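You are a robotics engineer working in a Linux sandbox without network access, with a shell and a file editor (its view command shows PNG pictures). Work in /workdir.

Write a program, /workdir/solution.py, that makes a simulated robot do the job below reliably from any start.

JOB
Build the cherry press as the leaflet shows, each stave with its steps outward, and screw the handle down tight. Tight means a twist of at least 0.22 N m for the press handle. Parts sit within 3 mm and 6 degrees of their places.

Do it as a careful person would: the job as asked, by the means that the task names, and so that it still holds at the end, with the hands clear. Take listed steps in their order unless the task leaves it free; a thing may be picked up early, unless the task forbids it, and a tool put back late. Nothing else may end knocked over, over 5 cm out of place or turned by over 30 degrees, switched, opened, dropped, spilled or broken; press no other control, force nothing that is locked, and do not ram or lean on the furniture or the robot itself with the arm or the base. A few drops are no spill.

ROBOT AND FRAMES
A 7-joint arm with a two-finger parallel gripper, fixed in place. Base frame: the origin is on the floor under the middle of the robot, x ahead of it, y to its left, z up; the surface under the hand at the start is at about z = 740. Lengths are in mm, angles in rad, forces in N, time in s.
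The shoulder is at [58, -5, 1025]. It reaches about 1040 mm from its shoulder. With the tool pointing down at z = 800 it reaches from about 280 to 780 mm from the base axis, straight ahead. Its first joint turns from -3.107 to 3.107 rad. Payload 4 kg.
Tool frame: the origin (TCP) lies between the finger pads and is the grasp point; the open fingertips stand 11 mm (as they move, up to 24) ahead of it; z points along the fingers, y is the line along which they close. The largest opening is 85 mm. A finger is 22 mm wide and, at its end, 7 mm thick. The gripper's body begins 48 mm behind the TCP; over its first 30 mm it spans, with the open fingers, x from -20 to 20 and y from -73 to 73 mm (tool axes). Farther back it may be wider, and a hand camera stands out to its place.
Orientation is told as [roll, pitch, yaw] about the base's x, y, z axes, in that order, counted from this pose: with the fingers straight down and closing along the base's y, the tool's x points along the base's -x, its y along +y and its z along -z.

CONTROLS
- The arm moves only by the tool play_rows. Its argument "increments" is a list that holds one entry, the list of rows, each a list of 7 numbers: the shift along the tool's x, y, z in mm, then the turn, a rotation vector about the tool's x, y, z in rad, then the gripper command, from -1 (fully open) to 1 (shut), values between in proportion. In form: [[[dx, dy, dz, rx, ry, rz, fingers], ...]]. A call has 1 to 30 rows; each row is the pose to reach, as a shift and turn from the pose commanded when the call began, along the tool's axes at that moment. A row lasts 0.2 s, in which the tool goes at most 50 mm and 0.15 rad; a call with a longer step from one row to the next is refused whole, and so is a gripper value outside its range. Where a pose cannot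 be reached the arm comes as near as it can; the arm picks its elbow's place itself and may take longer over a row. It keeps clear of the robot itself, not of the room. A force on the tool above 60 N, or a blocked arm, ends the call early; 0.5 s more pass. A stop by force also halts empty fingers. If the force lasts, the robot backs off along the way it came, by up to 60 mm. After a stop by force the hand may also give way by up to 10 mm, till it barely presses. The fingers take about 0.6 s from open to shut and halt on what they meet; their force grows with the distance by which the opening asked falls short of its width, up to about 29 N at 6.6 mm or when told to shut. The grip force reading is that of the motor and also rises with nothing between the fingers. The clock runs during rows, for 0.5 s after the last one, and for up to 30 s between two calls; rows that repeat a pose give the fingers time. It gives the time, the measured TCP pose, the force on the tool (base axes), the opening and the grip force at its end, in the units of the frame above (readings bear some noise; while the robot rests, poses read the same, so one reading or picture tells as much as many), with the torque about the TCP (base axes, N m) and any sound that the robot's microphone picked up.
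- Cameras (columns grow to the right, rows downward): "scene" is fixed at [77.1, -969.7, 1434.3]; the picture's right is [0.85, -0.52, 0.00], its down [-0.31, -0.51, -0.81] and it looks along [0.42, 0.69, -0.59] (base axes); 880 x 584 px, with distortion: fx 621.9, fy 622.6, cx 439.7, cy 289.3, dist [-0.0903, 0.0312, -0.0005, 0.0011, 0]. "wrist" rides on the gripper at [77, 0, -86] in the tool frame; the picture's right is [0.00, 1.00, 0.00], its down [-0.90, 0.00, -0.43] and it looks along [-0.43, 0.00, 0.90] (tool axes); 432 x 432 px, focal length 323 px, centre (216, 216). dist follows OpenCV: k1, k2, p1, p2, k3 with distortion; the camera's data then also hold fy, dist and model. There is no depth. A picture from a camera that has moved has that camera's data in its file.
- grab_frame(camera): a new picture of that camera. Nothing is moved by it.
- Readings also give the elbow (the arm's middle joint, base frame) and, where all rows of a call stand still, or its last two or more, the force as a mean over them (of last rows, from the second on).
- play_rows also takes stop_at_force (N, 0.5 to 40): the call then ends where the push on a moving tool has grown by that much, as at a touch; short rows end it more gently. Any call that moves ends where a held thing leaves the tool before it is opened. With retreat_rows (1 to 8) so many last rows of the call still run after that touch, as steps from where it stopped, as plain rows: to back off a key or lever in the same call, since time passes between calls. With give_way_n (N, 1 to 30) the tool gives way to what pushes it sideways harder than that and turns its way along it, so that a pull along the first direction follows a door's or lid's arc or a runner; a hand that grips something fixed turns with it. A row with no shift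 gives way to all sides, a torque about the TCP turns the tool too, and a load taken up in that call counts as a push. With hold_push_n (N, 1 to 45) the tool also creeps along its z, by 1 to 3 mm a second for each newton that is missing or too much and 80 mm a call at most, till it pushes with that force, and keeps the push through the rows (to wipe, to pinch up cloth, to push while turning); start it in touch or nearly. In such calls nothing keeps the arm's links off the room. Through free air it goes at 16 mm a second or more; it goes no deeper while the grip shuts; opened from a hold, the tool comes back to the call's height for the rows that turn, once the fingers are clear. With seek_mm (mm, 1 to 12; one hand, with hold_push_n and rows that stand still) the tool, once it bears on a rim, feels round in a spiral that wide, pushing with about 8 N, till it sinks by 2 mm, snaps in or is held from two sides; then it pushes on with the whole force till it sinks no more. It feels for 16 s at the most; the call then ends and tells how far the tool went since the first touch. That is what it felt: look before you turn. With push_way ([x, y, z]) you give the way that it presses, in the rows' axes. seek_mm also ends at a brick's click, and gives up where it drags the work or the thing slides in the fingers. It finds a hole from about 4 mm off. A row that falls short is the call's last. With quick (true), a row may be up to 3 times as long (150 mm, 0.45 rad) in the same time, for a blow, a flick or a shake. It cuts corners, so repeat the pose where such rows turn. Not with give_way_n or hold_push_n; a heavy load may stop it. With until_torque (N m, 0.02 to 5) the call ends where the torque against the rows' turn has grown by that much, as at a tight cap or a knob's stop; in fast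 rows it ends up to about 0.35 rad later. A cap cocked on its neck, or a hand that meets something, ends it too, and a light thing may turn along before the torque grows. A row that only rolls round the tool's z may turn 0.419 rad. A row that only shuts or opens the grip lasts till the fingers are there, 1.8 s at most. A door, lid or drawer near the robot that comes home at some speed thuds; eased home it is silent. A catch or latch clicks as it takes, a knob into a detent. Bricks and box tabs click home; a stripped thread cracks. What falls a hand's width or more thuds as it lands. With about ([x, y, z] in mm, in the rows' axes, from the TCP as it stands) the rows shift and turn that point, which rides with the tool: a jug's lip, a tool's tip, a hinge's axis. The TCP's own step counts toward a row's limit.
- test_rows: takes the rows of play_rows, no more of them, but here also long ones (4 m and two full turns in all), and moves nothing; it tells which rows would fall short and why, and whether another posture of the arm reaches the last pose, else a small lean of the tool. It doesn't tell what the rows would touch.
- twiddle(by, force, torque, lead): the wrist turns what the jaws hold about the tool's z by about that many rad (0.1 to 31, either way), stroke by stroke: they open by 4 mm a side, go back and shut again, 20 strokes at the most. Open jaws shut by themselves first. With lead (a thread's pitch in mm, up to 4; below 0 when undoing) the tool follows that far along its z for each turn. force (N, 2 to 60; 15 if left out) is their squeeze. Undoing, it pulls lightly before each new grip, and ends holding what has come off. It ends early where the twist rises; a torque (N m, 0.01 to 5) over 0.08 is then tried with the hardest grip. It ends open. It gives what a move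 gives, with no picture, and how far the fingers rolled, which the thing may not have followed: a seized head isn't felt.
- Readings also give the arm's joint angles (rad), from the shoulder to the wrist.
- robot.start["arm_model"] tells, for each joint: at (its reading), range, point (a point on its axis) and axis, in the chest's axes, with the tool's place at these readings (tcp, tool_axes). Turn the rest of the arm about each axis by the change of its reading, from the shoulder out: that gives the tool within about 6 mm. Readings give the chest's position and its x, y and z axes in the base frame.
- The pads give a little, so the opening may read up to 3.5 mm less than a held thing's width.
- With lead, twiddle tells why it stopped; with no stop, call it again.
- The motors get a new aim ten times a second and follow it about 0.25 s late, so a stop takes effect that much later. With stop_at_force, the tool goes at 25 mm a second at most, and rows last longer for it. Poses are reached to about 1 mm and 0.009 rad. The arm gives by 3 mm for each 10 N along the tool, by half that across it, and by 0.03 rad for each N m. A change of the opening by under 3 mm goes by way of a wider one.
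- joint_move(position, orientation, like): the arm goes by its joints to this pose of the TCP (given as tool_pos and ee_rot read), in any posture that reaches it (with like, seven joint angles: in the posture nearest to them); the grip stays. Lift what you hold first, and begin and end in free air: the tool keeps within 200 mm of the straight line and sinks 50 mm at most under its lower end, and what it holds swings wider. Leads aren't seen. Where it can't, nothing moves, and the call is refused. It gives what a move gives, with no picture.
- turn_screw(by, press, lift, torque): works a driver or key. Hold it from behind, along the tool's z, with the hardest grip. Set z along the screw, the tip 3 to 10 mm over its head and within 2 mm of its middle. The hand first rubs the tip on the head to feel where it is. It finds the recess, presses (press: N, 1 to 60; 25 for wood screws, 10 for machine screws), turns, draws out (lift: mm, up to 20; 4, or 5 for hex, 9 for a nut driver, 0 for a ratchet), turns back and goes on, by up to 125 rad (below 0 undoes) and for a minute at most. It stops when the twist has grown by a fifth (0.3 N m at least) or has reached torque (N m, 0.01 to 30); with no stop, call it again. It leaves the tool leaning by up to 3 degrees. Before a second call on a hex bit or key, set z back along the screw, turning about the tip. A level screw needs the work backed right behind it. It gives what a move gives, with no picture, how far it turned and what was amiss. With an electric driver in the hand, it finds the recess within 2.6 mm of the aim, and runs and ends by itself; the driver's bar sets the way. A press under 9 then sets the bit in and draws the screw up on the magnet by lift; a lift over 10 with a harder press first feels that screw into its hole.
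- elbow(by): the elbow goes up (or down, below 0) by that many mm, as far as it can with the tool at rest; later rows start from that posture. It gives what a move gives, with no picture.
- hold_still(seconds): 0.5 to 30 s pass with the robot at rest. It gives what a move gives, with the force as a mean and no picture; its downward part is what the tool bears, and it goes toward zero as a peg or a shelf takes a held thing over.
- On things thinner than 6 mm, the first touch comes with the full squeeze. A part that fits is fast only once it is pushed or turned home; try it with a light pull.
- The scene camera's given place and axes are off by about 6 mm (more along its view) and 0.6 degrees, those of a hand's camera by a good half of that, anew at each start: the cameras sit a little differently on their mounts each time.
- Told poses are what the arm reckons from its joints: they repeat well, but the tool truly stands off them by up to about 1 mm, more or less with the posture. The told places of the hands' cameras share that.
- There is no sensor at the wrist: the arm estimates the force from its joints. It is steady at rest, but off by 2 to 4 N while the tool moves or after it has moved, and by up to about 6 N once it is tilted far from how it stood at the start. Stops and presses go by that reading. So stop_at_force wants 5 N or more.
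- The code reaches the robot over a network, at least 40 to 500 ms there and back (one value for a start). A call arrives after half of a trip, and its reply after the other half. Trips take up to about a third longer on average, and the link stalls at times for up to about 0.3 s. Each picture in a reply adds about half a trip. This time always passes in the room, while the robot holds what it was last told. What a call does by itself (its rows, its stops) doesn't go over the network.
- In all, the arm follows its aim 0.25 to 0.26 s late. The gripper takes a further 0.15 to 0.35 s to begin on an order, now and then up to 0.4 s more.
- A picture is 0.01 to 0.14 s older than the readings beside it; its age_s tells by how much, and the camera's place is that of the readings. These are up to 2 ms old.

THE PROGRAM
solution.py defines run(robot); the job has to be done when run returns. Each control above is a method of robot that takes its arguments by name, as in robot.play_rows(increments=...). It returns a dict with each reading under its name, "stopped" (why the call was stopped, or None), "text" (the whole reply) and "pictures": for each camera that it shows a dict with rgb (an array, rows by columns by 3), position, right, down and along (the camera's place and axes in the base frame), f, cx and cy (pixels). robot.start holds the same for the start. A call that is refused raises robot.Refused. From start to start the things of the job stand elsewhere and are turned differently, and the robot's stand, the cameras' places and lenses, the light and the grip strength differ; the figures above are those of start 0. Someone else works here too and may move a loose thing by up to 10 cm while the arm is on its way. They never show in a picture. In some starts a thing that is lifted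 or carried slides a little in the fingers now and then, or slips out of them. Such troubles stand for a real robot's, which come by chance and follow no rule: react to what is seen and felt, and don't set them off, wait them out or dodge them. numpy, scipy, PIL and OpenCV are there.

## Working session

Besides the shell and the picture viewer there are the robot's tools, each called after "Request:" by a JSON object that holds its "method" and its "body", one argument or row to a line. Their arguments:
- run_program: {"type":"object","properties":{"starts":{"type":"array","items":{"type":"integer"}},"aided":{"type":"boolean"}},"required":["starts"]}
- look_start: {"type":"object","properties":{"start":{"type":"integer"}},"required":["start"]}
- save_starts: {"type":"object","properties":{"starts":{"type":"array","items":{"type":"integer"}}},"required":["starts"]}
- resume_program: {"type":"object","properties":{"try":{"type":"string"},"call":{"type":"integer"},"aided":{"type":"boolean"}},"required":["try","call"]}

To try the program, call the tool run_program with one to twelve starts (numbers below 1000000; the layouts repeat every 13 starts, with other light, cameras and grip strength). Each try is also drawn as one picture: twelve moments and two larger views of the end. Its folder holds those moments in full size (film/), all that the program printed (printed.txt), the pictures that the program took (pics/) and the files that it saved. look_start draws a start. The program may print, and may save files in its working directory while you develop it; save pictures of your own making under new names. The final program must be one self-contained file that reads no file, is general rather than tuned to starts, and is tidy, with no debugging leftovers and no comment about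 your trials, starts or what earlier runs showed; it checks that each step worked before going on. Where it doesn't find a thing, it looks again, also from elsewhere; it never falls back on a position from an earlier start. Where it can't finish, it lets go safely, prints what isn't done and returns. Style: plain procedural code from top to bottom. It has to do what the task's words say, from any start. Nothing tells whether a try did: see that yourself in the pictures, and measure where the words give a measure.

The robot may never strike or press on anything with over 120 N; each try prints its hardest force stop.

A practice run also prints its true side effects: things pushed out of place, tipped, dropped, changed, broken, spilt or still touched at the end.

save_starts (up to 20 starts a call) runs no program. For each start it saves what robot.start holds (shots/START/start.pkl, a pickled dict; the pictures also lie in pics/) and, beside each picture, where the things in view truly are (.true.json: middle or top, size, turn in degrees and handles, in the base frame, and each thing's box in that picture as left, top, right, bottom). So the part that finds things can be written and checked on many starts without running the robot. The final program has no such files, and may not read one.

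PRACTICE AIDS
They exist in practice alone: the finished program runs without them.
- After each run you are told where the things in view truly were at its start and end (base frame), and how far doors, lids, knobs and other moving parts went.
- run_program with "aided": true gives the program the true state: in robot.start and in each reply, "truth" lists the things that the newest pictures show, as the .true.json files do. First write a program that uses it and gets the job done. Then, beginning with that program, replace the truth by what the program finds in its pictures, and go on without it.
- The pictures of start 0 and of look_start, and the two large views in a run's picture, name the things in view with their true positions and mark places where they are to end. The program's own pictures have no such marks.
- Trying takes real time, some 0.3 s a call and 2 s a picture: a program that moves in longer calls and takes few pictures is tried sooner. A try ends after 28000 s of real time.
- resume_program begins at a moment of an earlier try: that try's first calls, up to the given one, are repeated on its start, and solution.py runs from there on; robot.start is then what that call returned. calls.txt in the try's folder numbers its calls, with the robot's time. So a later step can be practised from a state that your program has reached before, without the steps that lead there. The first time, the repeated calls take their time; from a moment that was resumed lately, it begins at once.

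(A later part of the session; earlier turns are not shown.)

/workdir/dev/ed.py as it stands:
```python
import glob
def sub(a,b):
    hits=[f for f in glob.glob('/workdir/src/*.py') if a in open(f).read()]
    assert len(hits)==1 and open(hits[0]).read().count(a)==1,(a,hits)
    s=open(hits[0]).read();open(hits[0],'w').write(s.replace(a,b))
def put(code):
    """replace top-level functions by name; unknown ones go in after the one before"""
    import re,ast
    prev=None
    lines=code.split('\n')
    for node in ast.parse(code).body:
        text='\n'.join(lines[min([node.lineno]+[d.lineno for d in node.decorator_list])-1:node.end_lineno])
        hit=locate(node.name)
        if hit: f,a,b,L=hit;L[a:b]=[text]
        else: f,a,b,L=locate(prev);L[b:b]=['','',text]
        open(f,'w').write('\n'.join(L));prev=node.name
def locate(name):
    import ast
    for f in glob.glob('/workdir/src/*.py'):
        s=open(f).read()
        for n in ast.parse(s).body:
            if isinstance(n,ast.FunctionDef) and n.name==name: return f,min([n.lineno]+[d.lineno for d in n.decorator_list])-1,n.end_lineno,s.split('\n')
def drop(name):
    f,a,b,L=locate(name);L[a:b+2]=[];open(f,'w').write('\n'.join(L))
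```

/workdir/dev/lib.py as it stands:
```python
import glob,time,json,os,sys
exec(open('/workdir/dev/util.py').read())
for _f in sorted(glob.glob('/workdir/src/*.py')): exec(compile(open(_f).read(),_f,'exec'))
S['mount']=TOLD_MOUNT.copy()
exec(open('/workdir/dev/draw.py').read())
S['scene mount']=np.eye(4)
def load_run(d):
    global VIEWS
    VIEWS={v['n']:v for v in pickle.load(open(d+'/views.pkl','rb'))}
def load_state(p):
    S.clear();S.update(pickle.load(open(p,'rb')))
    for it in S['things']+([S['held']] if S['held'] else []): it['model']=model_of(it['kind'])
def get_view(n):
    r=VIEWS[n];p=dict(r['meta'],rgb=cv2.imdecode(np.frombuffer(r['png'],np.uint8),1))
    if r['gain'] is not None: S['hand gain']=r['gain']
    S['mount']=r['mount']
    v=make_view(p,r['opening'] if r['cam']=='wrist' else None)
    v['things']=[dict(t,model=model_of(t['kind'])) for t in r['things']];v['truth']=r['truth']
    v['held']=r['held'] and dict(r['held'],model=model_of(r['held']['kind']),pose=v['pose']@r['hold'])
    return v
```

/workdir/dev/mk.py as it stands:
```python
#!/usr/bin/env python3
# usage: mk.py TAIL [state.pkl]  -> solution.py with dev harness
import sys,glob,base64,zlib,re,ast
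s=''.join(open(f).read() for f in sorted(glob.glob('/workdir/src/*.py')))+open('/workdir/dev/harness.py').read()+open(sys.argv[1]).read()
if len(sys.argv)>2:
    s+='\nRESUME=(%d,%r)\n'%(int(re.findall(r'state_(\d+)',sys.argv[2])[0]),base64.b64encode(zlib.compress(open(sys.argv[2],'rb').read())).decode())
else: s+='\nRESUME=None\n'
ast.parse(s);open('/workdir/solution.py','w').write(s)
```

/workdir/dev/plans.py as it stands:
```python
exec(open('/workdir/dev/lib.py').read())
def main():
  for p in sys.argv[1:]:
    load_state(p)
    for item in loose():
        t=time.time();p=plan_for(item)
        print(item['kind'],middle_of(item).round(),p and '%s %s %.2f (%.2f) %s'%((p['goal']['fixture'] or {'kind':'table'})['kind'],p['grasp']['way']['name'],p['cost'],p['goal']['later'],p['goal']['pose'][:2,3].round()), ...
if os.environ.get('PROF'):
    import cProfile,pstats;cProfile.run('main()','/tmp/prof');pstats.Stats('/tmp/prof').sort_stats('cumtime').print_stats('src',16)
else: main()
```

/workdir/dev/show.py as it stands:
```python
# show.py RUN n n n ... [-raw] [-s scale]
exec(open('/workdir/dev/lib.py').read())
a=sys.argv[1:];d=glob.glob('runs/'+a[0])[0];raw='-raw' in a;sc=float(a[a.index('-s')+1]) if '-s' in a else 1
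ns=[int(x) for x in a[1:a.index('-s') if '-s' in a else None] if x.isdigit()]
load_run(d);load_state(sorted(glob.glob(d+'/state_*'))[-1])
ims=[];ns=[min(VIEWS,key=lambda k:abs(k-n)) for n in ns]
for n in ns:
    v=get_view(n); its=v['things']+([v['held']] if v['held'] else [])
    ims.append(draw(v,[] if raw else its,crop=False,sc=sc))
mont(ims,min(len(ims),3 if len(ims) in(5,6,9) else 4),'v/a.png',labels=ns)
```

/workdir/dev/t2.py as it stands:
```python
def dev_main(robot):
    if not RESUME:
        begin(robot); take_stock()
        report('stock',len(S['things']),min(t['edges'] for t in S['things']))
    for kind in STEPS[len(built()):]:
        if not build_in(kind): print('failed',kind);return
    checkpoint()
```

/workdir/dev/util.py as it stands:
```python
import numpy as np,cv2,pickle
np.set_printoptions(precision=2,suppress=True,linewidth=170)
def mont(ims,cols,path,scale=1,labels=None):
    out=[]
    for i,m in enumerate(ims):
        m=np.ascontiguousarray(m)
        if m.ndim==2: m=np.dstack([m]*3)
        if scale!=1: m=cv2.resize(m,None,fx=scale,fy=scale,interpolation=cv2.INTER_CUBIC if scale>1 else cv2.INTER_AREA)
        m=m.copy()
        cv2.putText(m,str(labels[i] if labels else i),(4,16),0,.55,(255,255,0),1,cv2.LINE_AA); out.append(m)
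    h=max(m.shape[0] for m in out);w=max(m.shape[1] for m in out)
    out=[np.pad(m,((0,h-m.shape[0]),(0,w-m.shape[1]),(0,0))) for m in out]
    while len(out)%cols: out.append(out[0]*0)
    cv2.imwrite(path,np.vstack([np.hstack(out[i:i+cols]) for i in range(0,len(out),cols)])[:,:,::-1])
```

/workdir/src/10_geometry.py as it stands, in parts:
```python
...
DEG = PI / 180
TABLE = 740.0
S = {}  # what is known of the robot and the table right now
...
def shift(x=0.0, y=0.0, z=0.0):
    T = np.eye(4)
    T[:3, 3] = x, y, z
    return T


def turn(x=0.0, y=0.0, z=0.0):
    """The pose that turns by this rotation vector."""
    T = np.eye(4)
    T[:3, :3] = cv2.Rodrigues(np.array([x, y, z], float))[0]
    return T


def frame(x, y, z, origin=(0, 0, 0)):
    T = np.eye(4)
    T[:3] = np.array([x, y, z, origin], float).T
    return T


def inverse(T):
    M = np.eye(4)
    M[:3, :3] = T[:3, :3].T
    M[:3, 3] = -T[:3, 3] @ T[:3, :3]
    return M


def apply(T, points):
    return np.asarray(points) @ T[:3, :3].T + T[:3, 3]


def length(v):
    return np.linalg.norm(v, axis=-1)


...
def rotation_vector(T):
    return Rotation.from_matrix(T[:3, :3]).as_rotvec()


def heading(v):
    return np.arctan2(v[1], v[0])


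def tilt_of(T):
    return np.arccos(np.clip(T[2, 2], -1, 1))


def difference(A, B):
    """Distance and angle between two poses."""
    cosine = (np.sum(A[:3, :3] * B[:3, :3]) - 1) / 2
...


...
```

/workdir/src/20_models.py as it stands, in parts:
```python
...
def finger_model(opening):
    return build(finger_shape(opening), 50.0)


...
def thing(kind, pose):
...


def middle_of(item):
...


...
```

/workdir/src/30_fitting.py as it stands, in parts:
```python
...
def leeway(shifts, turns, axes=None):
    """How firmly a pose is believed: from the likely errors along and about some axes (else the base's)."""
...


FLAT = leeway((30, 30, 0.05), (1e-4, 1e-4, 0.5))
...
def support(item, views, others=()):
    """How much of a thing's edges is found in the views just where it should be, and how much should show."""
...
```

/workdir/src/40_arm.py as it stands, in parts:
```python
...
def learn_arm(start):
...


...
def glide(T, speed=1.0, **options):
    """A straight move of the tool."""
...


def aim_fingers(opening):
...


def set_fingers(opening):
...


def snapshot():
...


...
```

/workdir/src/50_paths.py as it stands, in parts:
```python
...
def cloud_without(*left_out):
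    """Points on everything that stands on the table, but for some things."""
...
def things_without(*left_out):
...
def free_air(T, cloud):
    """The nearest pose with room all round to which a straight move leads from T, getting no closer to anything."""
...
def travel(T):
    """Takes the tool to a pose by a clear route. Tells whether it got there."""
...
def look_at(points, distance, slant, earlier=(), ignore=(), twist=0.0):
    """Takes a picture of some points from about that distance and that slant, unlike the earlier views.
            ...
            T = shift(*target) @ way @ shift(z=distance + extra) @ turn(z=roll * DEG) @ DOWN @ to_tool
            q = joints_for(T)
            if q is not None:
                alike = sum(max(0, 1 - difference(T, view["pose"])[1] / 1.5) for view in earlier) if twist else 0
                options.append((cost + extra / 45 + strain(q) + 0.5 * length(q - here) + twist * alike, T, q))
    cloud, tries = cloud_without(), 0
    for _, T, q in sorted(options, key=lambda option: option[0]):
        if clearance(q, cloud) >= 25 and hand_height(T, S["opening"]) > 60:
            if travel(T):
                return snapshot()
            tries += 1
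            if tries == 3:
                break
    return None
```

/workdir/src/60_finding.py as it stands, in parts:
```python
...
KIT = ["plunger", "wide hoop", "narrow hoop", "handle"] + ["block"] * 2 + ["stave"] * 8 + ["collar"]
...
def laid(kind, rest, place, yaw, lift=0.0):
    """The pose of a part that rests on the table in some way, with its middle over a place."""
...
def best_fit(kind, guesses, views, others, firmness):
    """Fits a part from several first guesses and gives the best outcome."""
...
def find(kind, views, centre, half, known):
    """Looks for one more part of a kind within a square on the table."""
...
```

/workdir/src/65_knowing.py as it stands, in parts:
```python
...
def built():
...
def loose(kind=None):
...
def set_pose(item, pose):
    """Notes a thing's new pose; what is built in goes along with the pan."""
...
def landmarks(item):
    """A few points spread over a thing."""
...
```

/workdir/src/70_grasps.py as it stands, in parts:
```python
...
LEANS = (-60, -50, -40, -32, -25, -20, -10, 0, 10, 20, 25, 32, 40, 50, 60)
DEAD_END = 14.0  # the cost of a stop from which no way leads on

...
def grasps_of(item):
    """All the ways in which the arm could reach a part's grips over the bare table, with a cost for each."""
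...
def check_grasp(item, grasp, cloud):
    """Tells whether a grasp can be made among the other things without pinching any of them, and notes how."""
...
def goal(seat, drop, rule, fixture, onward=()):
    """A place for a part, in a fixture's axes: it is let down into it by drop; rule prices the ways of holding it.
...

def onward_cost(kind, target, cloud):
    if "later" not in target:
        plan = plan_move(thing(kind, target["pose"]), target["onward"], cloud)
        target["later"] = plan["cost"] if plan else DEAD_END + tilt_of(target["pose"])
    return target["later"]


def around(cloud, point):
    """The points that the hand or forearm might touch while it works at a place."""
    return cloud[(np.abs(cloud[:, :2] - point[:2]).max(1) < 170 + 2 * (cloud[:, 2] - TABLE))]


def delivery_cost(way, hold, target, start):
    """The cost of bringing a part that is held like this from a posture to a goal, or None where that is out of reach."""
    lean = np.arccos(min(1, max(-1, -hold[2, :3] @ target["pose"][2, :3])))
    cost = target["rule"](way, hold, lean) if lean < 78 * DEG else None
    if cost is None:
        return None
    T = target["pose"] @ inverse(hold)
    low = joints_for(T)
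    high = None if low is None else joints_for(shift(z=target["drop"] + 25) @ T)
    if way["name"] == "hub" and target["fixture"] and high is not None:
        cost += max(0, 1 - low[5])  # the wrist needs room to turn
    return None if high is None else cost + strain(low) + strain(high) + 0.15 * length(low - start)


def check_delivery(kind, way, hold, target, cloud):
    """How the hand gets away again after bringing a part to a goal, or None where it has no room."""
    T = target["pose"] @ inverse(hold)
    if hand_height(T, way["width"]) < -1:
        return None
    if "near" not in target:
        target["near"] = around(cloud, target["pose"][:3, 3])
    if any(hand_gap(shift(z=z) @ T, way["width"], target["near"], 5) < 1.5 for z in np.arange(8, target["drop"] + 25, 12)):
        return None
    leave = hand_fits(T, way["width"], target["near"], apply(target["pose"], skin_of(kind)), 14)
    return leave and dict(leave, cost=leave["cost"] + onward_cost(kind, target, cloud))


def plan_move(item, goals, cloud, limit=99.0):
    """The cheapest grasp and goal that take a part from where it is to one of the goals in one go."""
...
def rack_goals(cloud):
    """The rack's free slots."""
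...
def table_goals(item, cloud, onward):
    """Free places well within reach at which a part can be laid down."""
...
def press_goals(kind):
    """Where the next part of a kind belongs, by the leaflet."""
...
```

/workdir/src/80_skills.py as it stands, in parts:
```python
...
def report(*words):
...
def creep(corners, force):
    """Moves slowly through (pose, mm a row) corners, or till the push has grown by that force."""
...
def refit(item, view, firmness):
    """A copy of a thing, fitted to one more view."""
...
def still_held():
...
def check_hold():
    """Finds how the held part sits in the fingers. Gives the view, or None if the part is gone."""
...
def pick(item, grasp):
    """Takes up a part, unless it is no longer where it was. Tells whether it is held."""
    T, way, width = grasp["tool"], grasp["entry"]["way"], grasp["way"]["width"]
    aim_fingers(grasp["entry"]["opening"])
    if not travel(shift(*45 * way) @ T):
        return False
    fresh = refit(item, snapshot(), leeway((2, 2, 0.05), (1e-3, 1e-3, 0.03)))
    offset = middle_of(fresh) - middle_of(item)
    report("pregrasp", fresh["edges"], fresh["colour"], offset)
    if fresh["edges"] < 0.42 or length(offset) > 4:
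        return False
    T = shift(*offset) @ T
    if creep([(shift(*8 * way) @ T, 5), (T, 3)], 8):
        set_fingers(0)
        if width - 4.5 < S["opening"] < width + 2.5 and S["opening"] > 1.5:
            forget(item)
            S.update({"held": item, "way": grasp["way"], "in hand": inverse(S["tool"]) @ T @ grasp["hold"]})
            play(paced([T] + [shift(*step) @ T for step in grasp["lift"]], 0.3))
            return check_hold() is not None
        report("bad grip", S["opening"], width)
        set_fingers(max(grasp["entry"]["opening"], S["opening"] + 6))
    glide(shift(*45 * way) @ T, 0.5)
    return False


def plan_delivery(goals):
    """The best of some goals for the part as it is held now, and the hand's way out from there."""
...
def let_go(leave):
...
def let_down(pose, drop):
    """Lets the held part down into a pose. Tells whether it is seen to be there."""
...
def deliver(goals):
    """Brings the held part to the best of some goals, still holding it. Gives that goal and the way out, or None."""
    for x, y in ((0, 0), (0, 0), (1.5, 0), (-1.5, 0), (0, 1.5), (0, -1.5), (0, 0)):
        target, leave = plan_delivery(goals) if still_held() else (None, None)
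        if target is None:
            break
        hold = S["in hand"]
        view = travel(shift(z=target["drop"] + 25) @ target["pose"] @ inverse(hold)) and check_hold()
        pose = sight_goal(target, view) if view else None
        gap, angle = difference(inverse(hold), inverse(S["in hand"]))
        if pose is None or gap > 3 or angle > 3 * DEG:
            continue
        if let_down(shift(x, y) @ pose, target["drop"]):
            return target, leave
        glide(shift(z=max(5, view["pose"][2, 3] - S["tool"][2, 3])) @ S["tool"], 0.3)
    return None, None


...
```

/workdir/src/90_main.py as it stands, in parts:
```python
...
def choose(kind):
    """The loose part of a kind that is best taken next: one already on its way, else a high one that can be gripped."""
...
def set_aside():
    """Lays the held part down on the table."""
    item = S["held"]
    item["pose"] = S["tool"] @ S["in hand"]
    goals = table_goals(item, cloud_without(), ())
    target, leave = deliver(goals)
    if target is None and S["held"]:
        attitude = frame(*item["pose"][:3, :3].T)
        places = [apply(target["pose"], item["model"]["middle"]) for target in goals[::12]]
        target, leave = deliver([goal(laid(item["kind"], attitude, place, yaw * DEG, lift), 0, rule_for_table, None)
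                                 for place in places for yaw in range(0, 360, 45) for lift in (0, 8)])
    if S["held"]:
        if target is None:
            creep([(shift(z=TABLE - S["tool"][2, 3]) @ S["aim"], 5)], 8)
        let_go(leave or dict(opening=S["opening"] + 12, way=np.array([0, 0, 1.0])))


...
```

View /workdir/v/a.png

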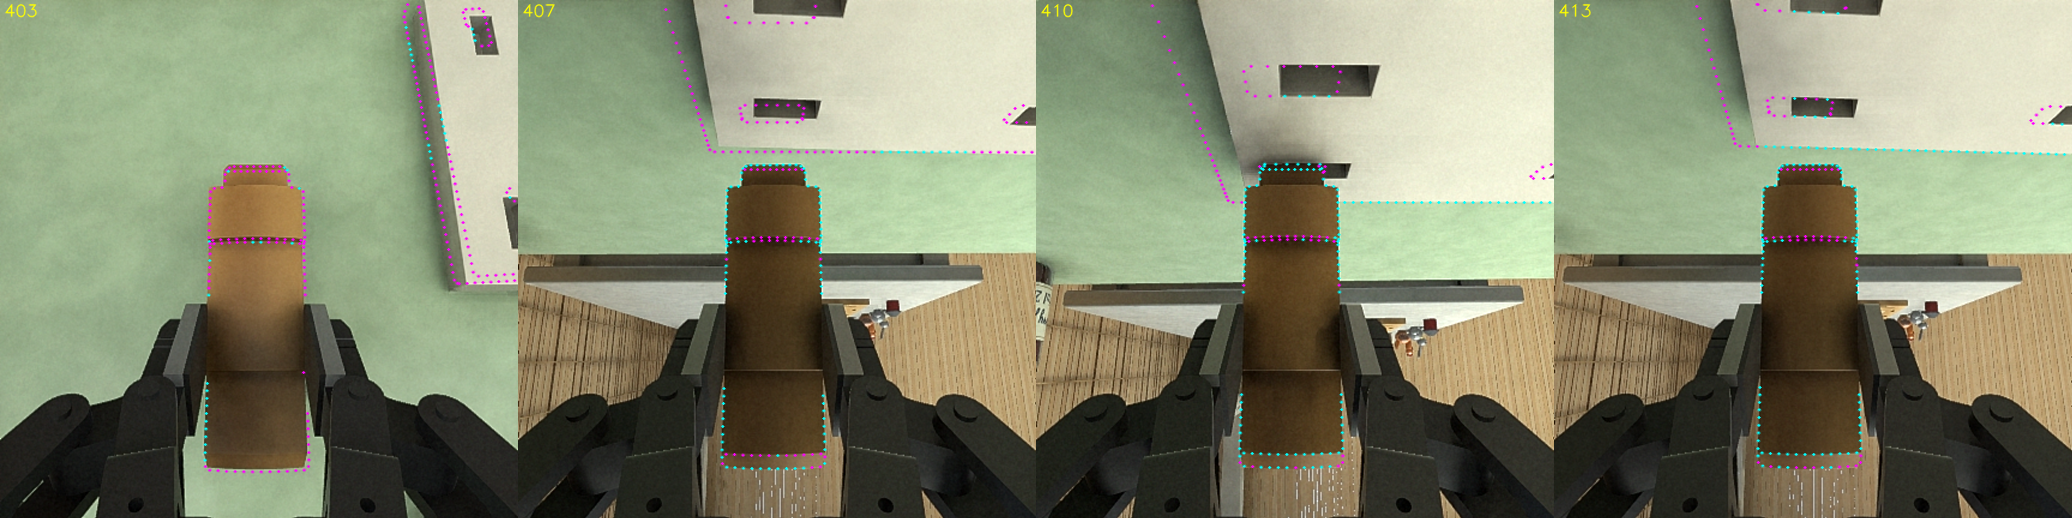

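```bash
cd /workdir && python3 - <<'E'
import glob,re,numpy as np
R={}
for f in glob.glob('runs/014_*/log.txt'):
    k=None
    for l in open(f):
        w=l.split()
        if len(w)<2: continue
        if w[1]=='plan':
            m=re.search(r'\((\w+) (\w+) ([\d.e-]+)\)$',l.strip());k=m and m[1]+' '+m[2]
        if w[1] in('fixture','hold','pregrasp'): R.setdefault((w[1],k),[]).append(float(w[2]))
        if w[1]=='left': R.setdefault(('left',''),[]).append(float(w[3][1:]))
for k,v in sorted(R.items(),key=str): print(k,len(v),np.percentile(v,[0,2,10,25,50,90]).round(2))
E
python3 dev/show.py 014_start1 132 134 151 153 170 172 188 190; grep -E 'plan|push|stock' runs/014_start1/log.txt | cut -c1-130
```

```text
('fixture', 'pan top') 56 [0.65 0.66 0.69 0.76 0.78 0.83]
('fixture', 'rack middle') 2 [0.82 0.82 0.82 0.83 0.83 0.83]
('fixture', 'rack top') 10 [0.   0.   0.   0.   0.   0.88]
('fixture', 'rack width') 130 [0.07 0.07 0.45 0.53 0.9  0.93]
('hold', 'None middle') 9 [0.78 0.79 0.81 0.82 0.83 0.88]
('hold', 'None width') 136 [0.8  0.81 0.83 0.86 0.89 0.92]
('hold', 'pan top') 439 [0.15 0.53 0.61 0.68 0.79 0.91]
('hold', 'rack middle') 10 [0.76 0.77 0.81 0.83 0.84 0.88]
('hold', 'rack top') 18 [0.27 0.42 0.71 0.75 0.78 0.93]
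('hold', 'rack width') 343 [0.58 0.62 0.69 0.73 0.76 0.93]
('left', '') 53 [0.48 0.48 0.53 0.59 0.62 0.68]
('pregrasp', 'None middle') 3 [0.79 0.79 0.8  0.82 0.85 0.89]
('pregrasp', 'None width') 47 [0.   0.7  0.82 0.87 0.9  0.92]
('pregrasp', 'pan top') 153 [0.01 0.14 0.65 0.69 0.75 0.85]
('pregrasp', 'rack middle') 5 [0.02 0.05 0.18 0.42 0.65 0.89]
('pregrasp', 'rack top') 4 [0.8  0.8  0.8  0.81 0.83 0.9 ]
('pregrasp', 'rack width') 99 [0.03 0.03 0.83 0.87 0.91 0.94]
38 stock 16 0.673
42 plan stave e0.89 at[649. 222. 767.] d[-0.1 -0.7 -0. ] tilt 90/90 None
42 push (0.303 [ 0.5 -0.9  0. ] 20)
54 plan stave e0.85 at[582. 319. 758.] d[ 0.7 -0.4 -1. ] tilt 77/77 (rack width 2.81)
62 plan stave e0.88 at[685. 458. 749.] d[ 0.4 -0.6  0. ] tilt 90/90 (rack width 2.24)
79 plan stave e0.77 at[666. 394. 800.] d[-0.6 -0.2  0.5] tilt 0/0 (pan top 0.521)
99 plan stave e0.86 at[469. 261. 749.] d[ 0.8 -0.6 -0. ] tilt 90/90 (rack width 4.06)
115 plan stave e0.80 at[666. 394. 800.] d[ 1.3 -0.3  0.5] tilt 0/0 (pan top 2.3)
134 plan stave e0.90 at[738. 494. 749.] d[ 0.  -0.8 -0. ] tilt 90/90 (None width 18.6)
153 plan stave e0.91 at[560. 561. 749.] d[-0.1 -0.3 -0.1] tilt 90/90 (None width 15.8)
172 plan stave e0.91 at[559. 561. 748.] d[ 0.4 -0.1 -0.6] tilt 90/90 (None width 15.8)
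190 plan stave e0.93 at[560. 561. 748.] d[ 0.5 -0.3 -0.7] tilt 90/90 (None width 15.8)
208 plan stave e0.86 at[656. 220. 767.] d[ 0.1 -0.4 -0.4] tilt 91/90 None
208 push (0.467 [1. 0. 0.] 20)
220 plan stave e0.91 at[559. 560. 749.] d[ 0.5 -0.6 -0.1] tilt 90/90 (None width 15.8)
239 plan stave e0.83 at[576. 320. 757.] d[ 0.7 -0.2 -0.8] tilt 80/80 (rack width 4.67)
247 plan stave e0.86 at[659. 222. 767.] d[ 0.1 -0.7 -0.4] tilt 90/90 None
247 push (3.58 [ 0.9 -0.5  0. ] 20)
258 plan stave e0.87 at[581. 247. 749.] d[ 0.2 -0.2 -0. ] tilt 90/90 (None width 16.8)
276 plan stave e0.88 at[ 560. -310.  749.] d[-0.1  0.2 -0.1] tilt 90/90 (None width 15.6)
294 plan stave e0.89 at[ 575. -325.  749.] d[-0.6  0.1 -0. ] tilt 90/90 (None width 15.6)
312 plan stave e0.91 at[ 575. -325.  748.] d[-0.6  0.  -0.6] tilt 90/90 (None width 15.6)
330 plan stave e0.90 at[ 575. -325.  749.] d[-1.  -0.1 -0.1] tilt 90/90 (None width 15.6)
348 plan stave e0.88 at[717. 190. 749.] d[ 0.2 -0.3 -0. ] tilt 90/90 None
348 push (12.8 [-1.  0.  0.] 40)
```

View /workdir/v/a.png

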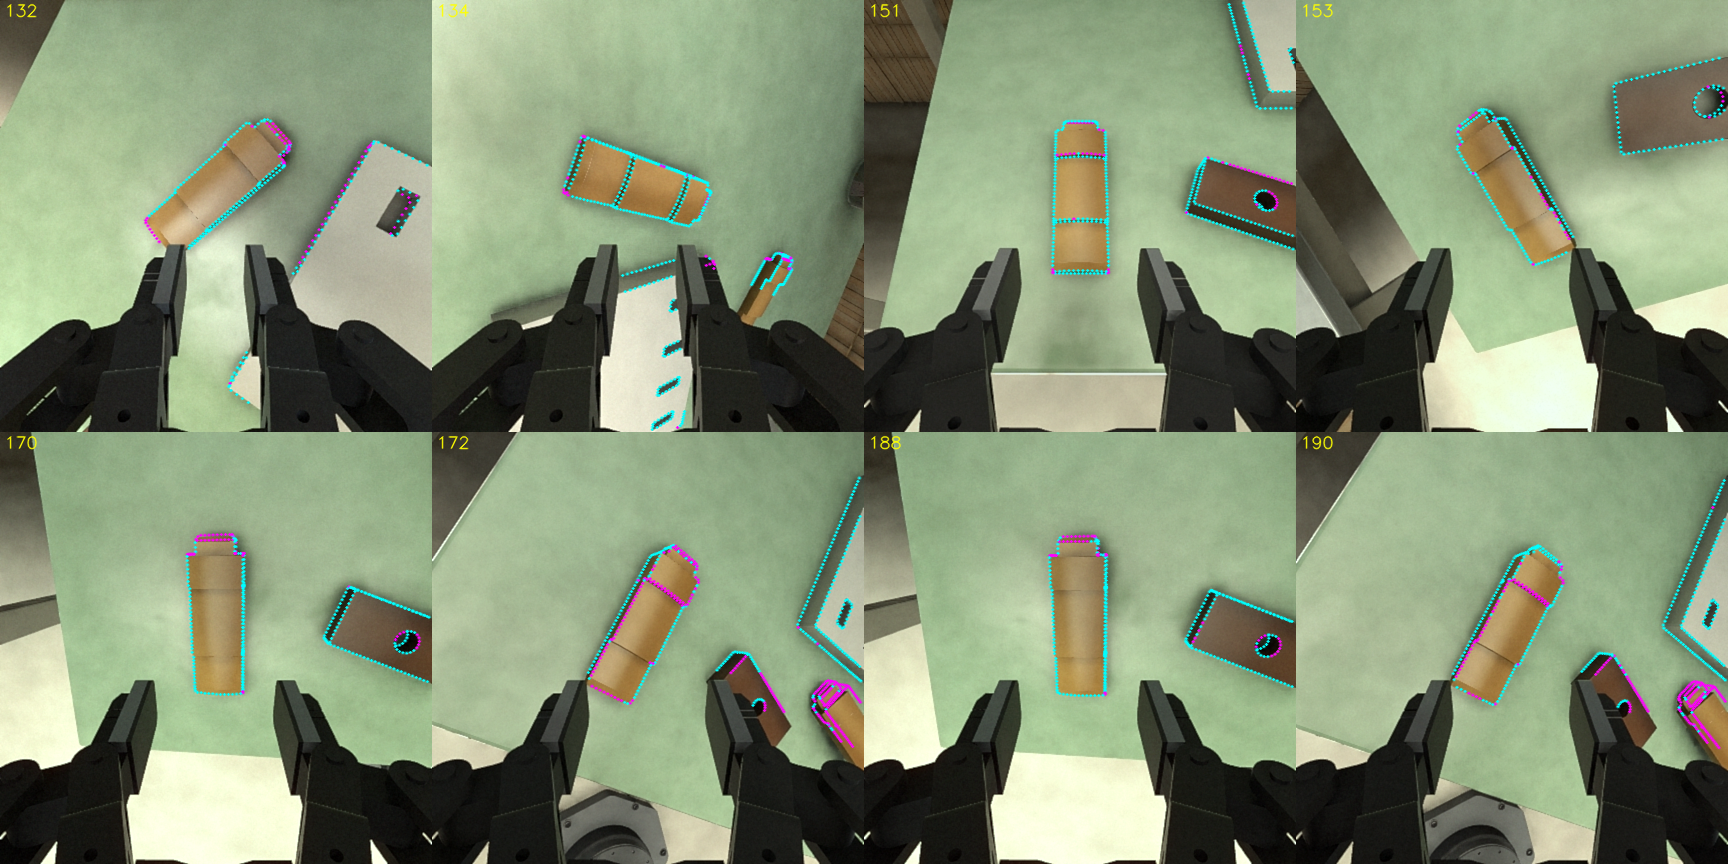

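```bash
cd /workdir && cat > /tmp/a.py <<'E'
exec(open('/workdir/dev/lib.py').read())
np.set_printoptions(precision=2,suppress=True,linewidth=150)
load_state('runs/014_start1/state_0130.pkl')
for t in S['things']: print(t['kind'],middle_of(t).round(),'seat' in t,end='; ')
print()
item=choose('stave');cloud=cloud_without(item)
G=rack_goals(cloud);print(len(G))
for g in G[:16]:
    st=thing('stave',g['pose']);gs=[x for x in grasps_of(st) if x['way']['name']=='top']
    near=around(cloud,middle_of(st));ok=[x for x in gs if check_grasp(st,x,near)]
    pr=[(x,t) for x in ok for t in g['onward'] if delivery_cost(x['way'],x['hold'],t,x['posture']) is not None]
    good=[p for p in pr if check_delivery('stave',p[0]['way'],p[0]['hold'],p[1],cloud)]
    print(g['pose'][:2,3].round(),len(gs),len(ok),len(pr),len(good),onward_cost('stave',g,cloud))
E
python3 /tmp/a.py
```

```text
pan [689.  55. 844.] False; rack [722. 319. 749.] False; wide hoop [ 568. -169.  748.] False; narrow hoop [ 765. -152.  748.] False; handle [ 574. -482.  756.] False; block [550. 444. 748.] False; block [512. 143. 748.] False; stave [908. 347. 749.] False; stave [717. 190. 749.] False; stave [738. 494. 749.] False; stave [578. 260. 749.] False; stave [582. 319. 758.] False; stave [654. 210. 767.] False; collar [501. -38. 746.] False; stave [645.  54. 844.] True; stave [704.  -2. 844.] True; 
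14
[667. 285.] 48 48 30 12 1.1793026345146975
[667. 303.] 48 48 39 0 14.0
[667. 335.] 48 48 30 12 1.1976620503769966
[667. 353.] 48 48 39 0 14.0
[666. 385.] 44 42 21 12 1.2182937837572825
[666. 403.] 42 42 30 0 14.0
[778. 236.] 42 42 21 12 1.1714736442403526
[778. 254.] 42 42 30 0 14.0
[777. 286.] 38 36 18 12 1.1978087707067662
[777. 304.] 36 36 24 0 14.0
[777. 336.] 36 36 18 12 1.2288246408772738
[777. 354.] 36 36 24 0 14.0
[776. 386.] 36 30 12 10 1.2684945750830372
[776. 404.] 32 30 18 0 14.0
```

View /workdir/runs/014_start1/film.png

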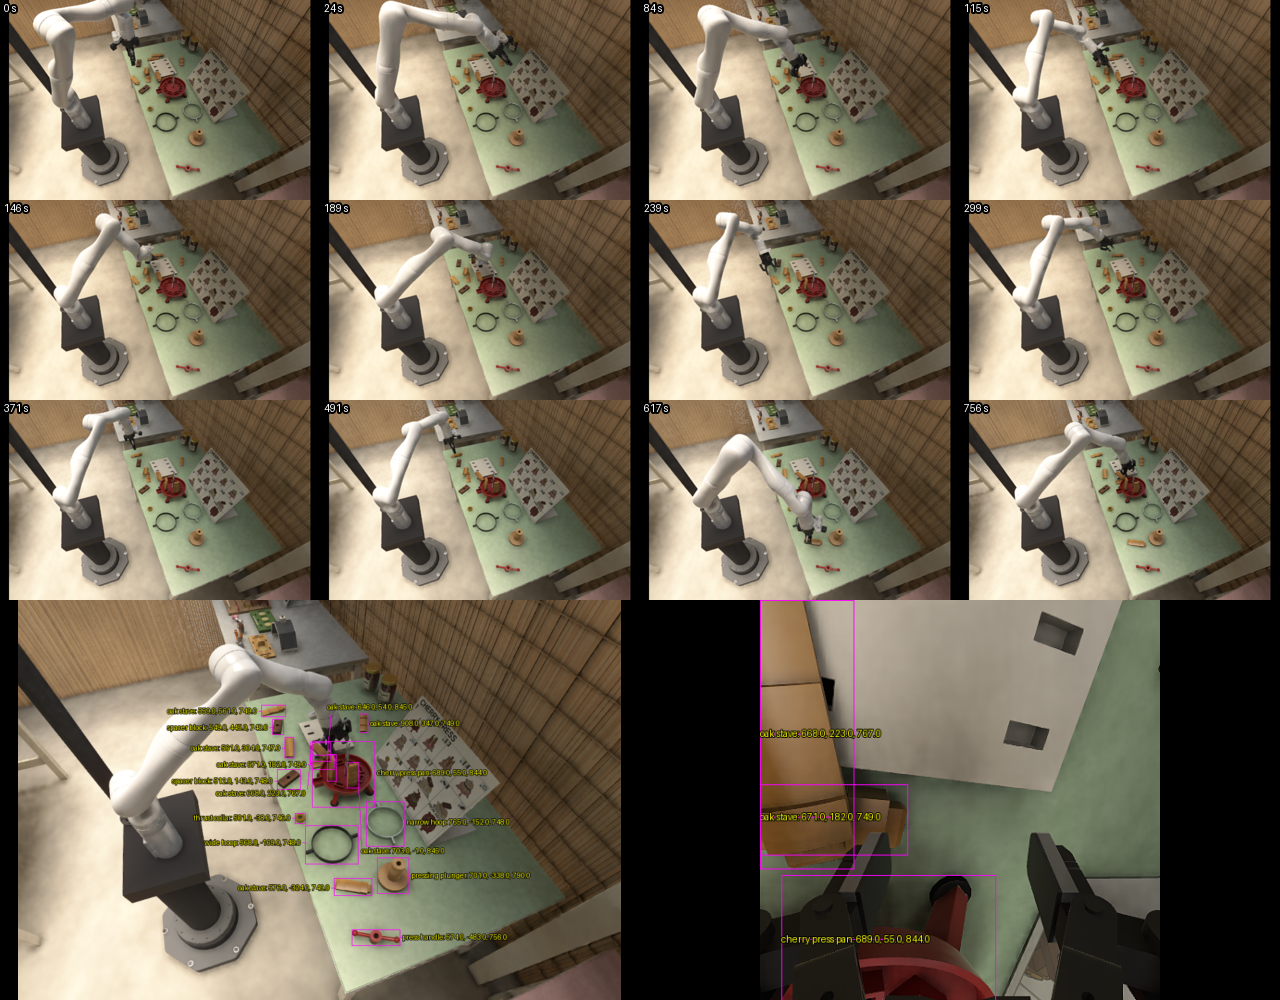

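```bash
cd /workdir && cat > dev/reach.py <<'E'
exec(open('/workdir/dev/lib.py').read())
np.set_printoptions(precision=0,suppress=True,linewidth=150)
rows=[]
for d in glob.glob('shots/*'):
    n=int(d.split('/')[1]);st=pickle.load(open(d+'/start.pkl','rb'));learn_arm(st)
    T=[]
    for f in glob.glob(d+'/pics/*.true.json'):
        j=json.load(open(f));T+=j['things'] if isinstance(j,dict) else j
    p=[t for t in T if 'pan' in t['name']]
    if not p: print(n,'no pan');continue
    p=p[0];a=p['yaw']*DEG;ax=np.array(p['centre'][:2])+14*np.array([-np.sin(a),np.cos(a)])
    far=max(length(np.array(t['centre'][:2])-S['shoulder'][:2]) for t in T if 'stave' in t['name'])
    rows.append((n%13,n,ax,round(length(ax-S['shoulder'][:2])),round(far),S['shoulder']))
for L in range(13): print(L,[(r[1],r[3],r[4]) for r in sorted(rows,key=lambda r:r[:2]) if r[0]==L])
print(S['links'],{tuple(r[5].round()) for r in rows})
E
python3 dev/reach.py
```

```text
0 [(0, 547, 775), (13, 547, 775), (26, 547, 775), (39, 547, 775)]
1 [(1, 645, 916), (14, 645, 916)]
2 [(2, 560, 834), (15, 561, 834)]
3 [(3, 531, 713)]
4 [(4, 448, 708)]
5 [(5, 518, 758)]
6 [(6, 558, 822)]
7 [(7, 577, 676)]
8 [(8, 622, 801)]
9 [(9, 565, 842)]
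10 [(10, 587, 904), (23, 587, 904), (36, 587, 904), (49, 587, 904)]
11 [(11, 515, 792)]
12 [(12, 641, 845)]
[421. 314. 310.] {(np.float64(60.0), np.float64(0.0), np.float64(1025.0))}
```

```bash
cd /workdir && cat > /tmp/e.py <<'E'
exec(open('/workdir/dev/ed.py').read())
put('''
def onward_cost(kind, target, cloud):
    """What it takes to go on from a stop. In the rack, a stave can always be turned round for another try."""
    if "later" not in target:
        plan = plan_move(thing(kind, target["pose"]), target["onward"], cloud)
        target["later"] = plan["cost"] if plan else 6 if target["fixture"] else DEAD_END + tilt_of(target["pose"])
    return target["later"]


def fingers_in(view):
    """The fingers in a view, and what they carried past."""
    if view["opening"] is None:
        return []
    return [dict(kind="hand", pose=view["pose"], model=finger_model(round(view["opening"])))] + view.get("carried", [])


def look_for_strays(views, centre, half):
    """Looks in some views for the parts that are missing or in doubt."""
    for kind in dict.fromkeys(KIT):
        weakest = min(loose(kind), key=lambda item: item["edges"], default=None)
        missing = sum(item["kind"] == kind for item in S["things"]) < KIT.count(kind)
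        if missing or weakest and weakest["edges"] < 0.55:
            stray = find(kind, views, centre, half, S["things"])
            if stray and stray["edges"] > 0.6:
                S["things"] = things_without(None if missing else weakest) + [stray]


def relocate(fixture):
    """Finds the pan or the rack again after it has been moved."""
    kind, views = fixture["kind"], []
    for slant in (14, 27, 27):
        view = look_at(landmarks(fixture), 380, slant, views, [fixture])
        views += [view] if view else []
    others = things_without(fixture, *built() * (kind == "pan"))
    if len(views) >= 2:
        found = [best_fit(kind, [fixture["pose"]], views, things_without(fixture), FLAT),
                 find(kind, views, middle_of(fixture), 150, others)]
        set_pose(fixture, max(filter(None, found), key=lambda item: item["edges"])["pose"])
        report("relocate", kind, [item and item["edges"] for item in found], middle_of(fixture))


def sight_goal(target, view):
    """A goal's pose as this view shows it; None if its fixture is not where it was."""
    fixture = target["fixture"]
    if fixture is None:
        return target["pose"]
    seen = refit(fixture, view, leeway((2, 2, 1), (0.003, 0.003, 0.02)))
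    pose = seen["pose"] @ target["seat"]
    report("fixture", seen["edges"], pose[:3, 3] - target["pose"][:3, 3], rotation_vector(pose @ inverse(target["pose"])) / DEG)
    if seen["edges"] < (0.55 if fixture is S["pan"] else 0.7) or difference(pose, target["pose"])[0] > 4:
        return None
    set_pose(fixture, shift(*seen["pose"][:2, 3], TABLE) @ turn(z=heading(seen["pose"][:, 0])))
    return pose


def hover_over(target):
    """Brings the held part over a goal, looking at both before going in close. Gives the goal's pose as seen there."""
    hold = S["in hand"]
    T = shift(z=target["drop"] + 25) @ target["pose"] @ inverse(hold)
    outside = free_air(T, cloud_without())
    if outside is None or not travel(outside):
        return None
    for close in [True] if outside is T else [False, True]:
        view = (not close or outside is T or glide(T, 0.45)) and check_hold()
        gap, angle = difference(inverse(hold), inverse(S["in hand"]))
        if not view or gap > 3 or angle > 3 * DEG:
            return None
        pose = sight_goal(target, view)
        if pose is None and (close or support(target["fixture"], [view], S["things"])[1] > 80):
            relocate(target["fixture"])
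            return None
    return pose


def deliver(goals):
    """Brings the held part to the best of some goals, still holding it. Gives that goal and the way out, or None."""
    offsets = [(0, 0), (0, 0), (1.2, 0), (-1.2, 0), (0, 1.2), (0, -1.2)]
    for _ in range(8):
        goals = [dict(target, pose=target["fixture"]["pose"] @ target["seat"]) if target["fixture"] else target
                 for target in goals]
        target, leave = plan_delivery(goals) if offsets and still_held() else (None, None)
        if target is None:
            break
        before = S["aim"]
        pose = hover_over(target)
        if pose is None:
            goals = [other for other in goals if other is not target or S["aim"] is not before]
            continue
        above = S["tool"][2, 3]
        if let_down(shift(*offsets.pop(0)) @ pose, target["drop"]):
            return target, leave
        glide(shift(z=max(5, above - S["tool"][2, 3])) @ S["tool"], 0.3)
    return None, None


def set_aside():
    """Stands the held part in the rack or lays it on the table. Gives that goal and the way out, or None."""
    item, cloud = S["held"], cloud_without()
    item["pose"] = S["tool"] @ S["in hand"]
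    onward = rack_goals(cloud) if item["kind"] == "stave" else press_goals(item["kind"])
    goals = table_goals(item, cloud, onward)
    attitude = frame(*item["pose"][:3, :3].T)
    places = [apply(target["pose"], item["model"]["middle"]) for target in goals[::12]]
    anyhow = [goal(laid(item["kind"], attitude, place, yaw * DEG, lift), 0, rule_for_table, None)
              for place in places for yaw in range(0, 360, 45) for lift in (0, 8)]
    for choice in (onward if item["kind"] == "stave" else [], goals, anyhow):
        target, leave = deliver(choice)
        if target:
            return target, leave
    if S["held"]:
        creep([(shift(z=TABLE - S["tool"][2, 3]) @ S["aim"], 5)], 8)
        let_go(dict(opening=S["opening"] + 12, way=np.array([0, 0, 1.0])))
    return None, None
''')
sub('''    if target is None:
        if S["held"]:
            set_aside()
''','''    if target is None and S["held"]:
        report("aside")
        target, leave = set_aside()
    if target is None:
''')
sub('''            if travel(T):
                return snapshot()
''','''            if travel(T):
                view = snapshot()
                return dict(view, carried=[thing(S["held"]["kind"], view["pose"] @ S["in hand"])] if S["held"] else [])
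''')
sub("DEAD_END = 14.0","DEAD_END = 18.0")
sub('''    aim_fingers(grasp["entry"]["opening"])
    if not travel''','''    set_fingers(grasp["entry"]["opening"])
    if not travel''')
E
python3 /tmp/e.py; python3 dev/plans.py runs/014_start1/state_0130.pkl | cut -c1-150; python3 dev/mk.py dev/t2.py
```

```text
wide hoop [ 568. -169.  748.] pan lug 0.28 (0.00) [702.  55.] t0.2
narrow hoop [ 765. -152.  748.] pan lug 0.13 (0.00) [702.  55.] t0.1
handle [ 574. -482.  756.] pan hub 0.20 (0.00) [702.  55.] t0.1
block [550. 444. 748.] pan width 0.19 (0.00) [702.  55.] t0.0
block [512. 143. 748.] pan width 0.27 (0.00) [702.  55.] t0.0
stave [908. 347. 749.] None t0.1
stave [717. 190. 749.] None t0.2
stave [738. 494. 749.] rack width 8.23 (6.00) [666. 403.] t7.6
stave [578. 260. 749.] None t1.2
stave [582. 319. 758.] rack width 3.17 (1.20) [667. 335.] t0.3
stave [654. 210. 767.] rack width 11.74 (6.00) [666. 403.] t1.0
collar [501. -38. 746.] pan rim 0.43 (0.00) [702.  55.] t0.2
```

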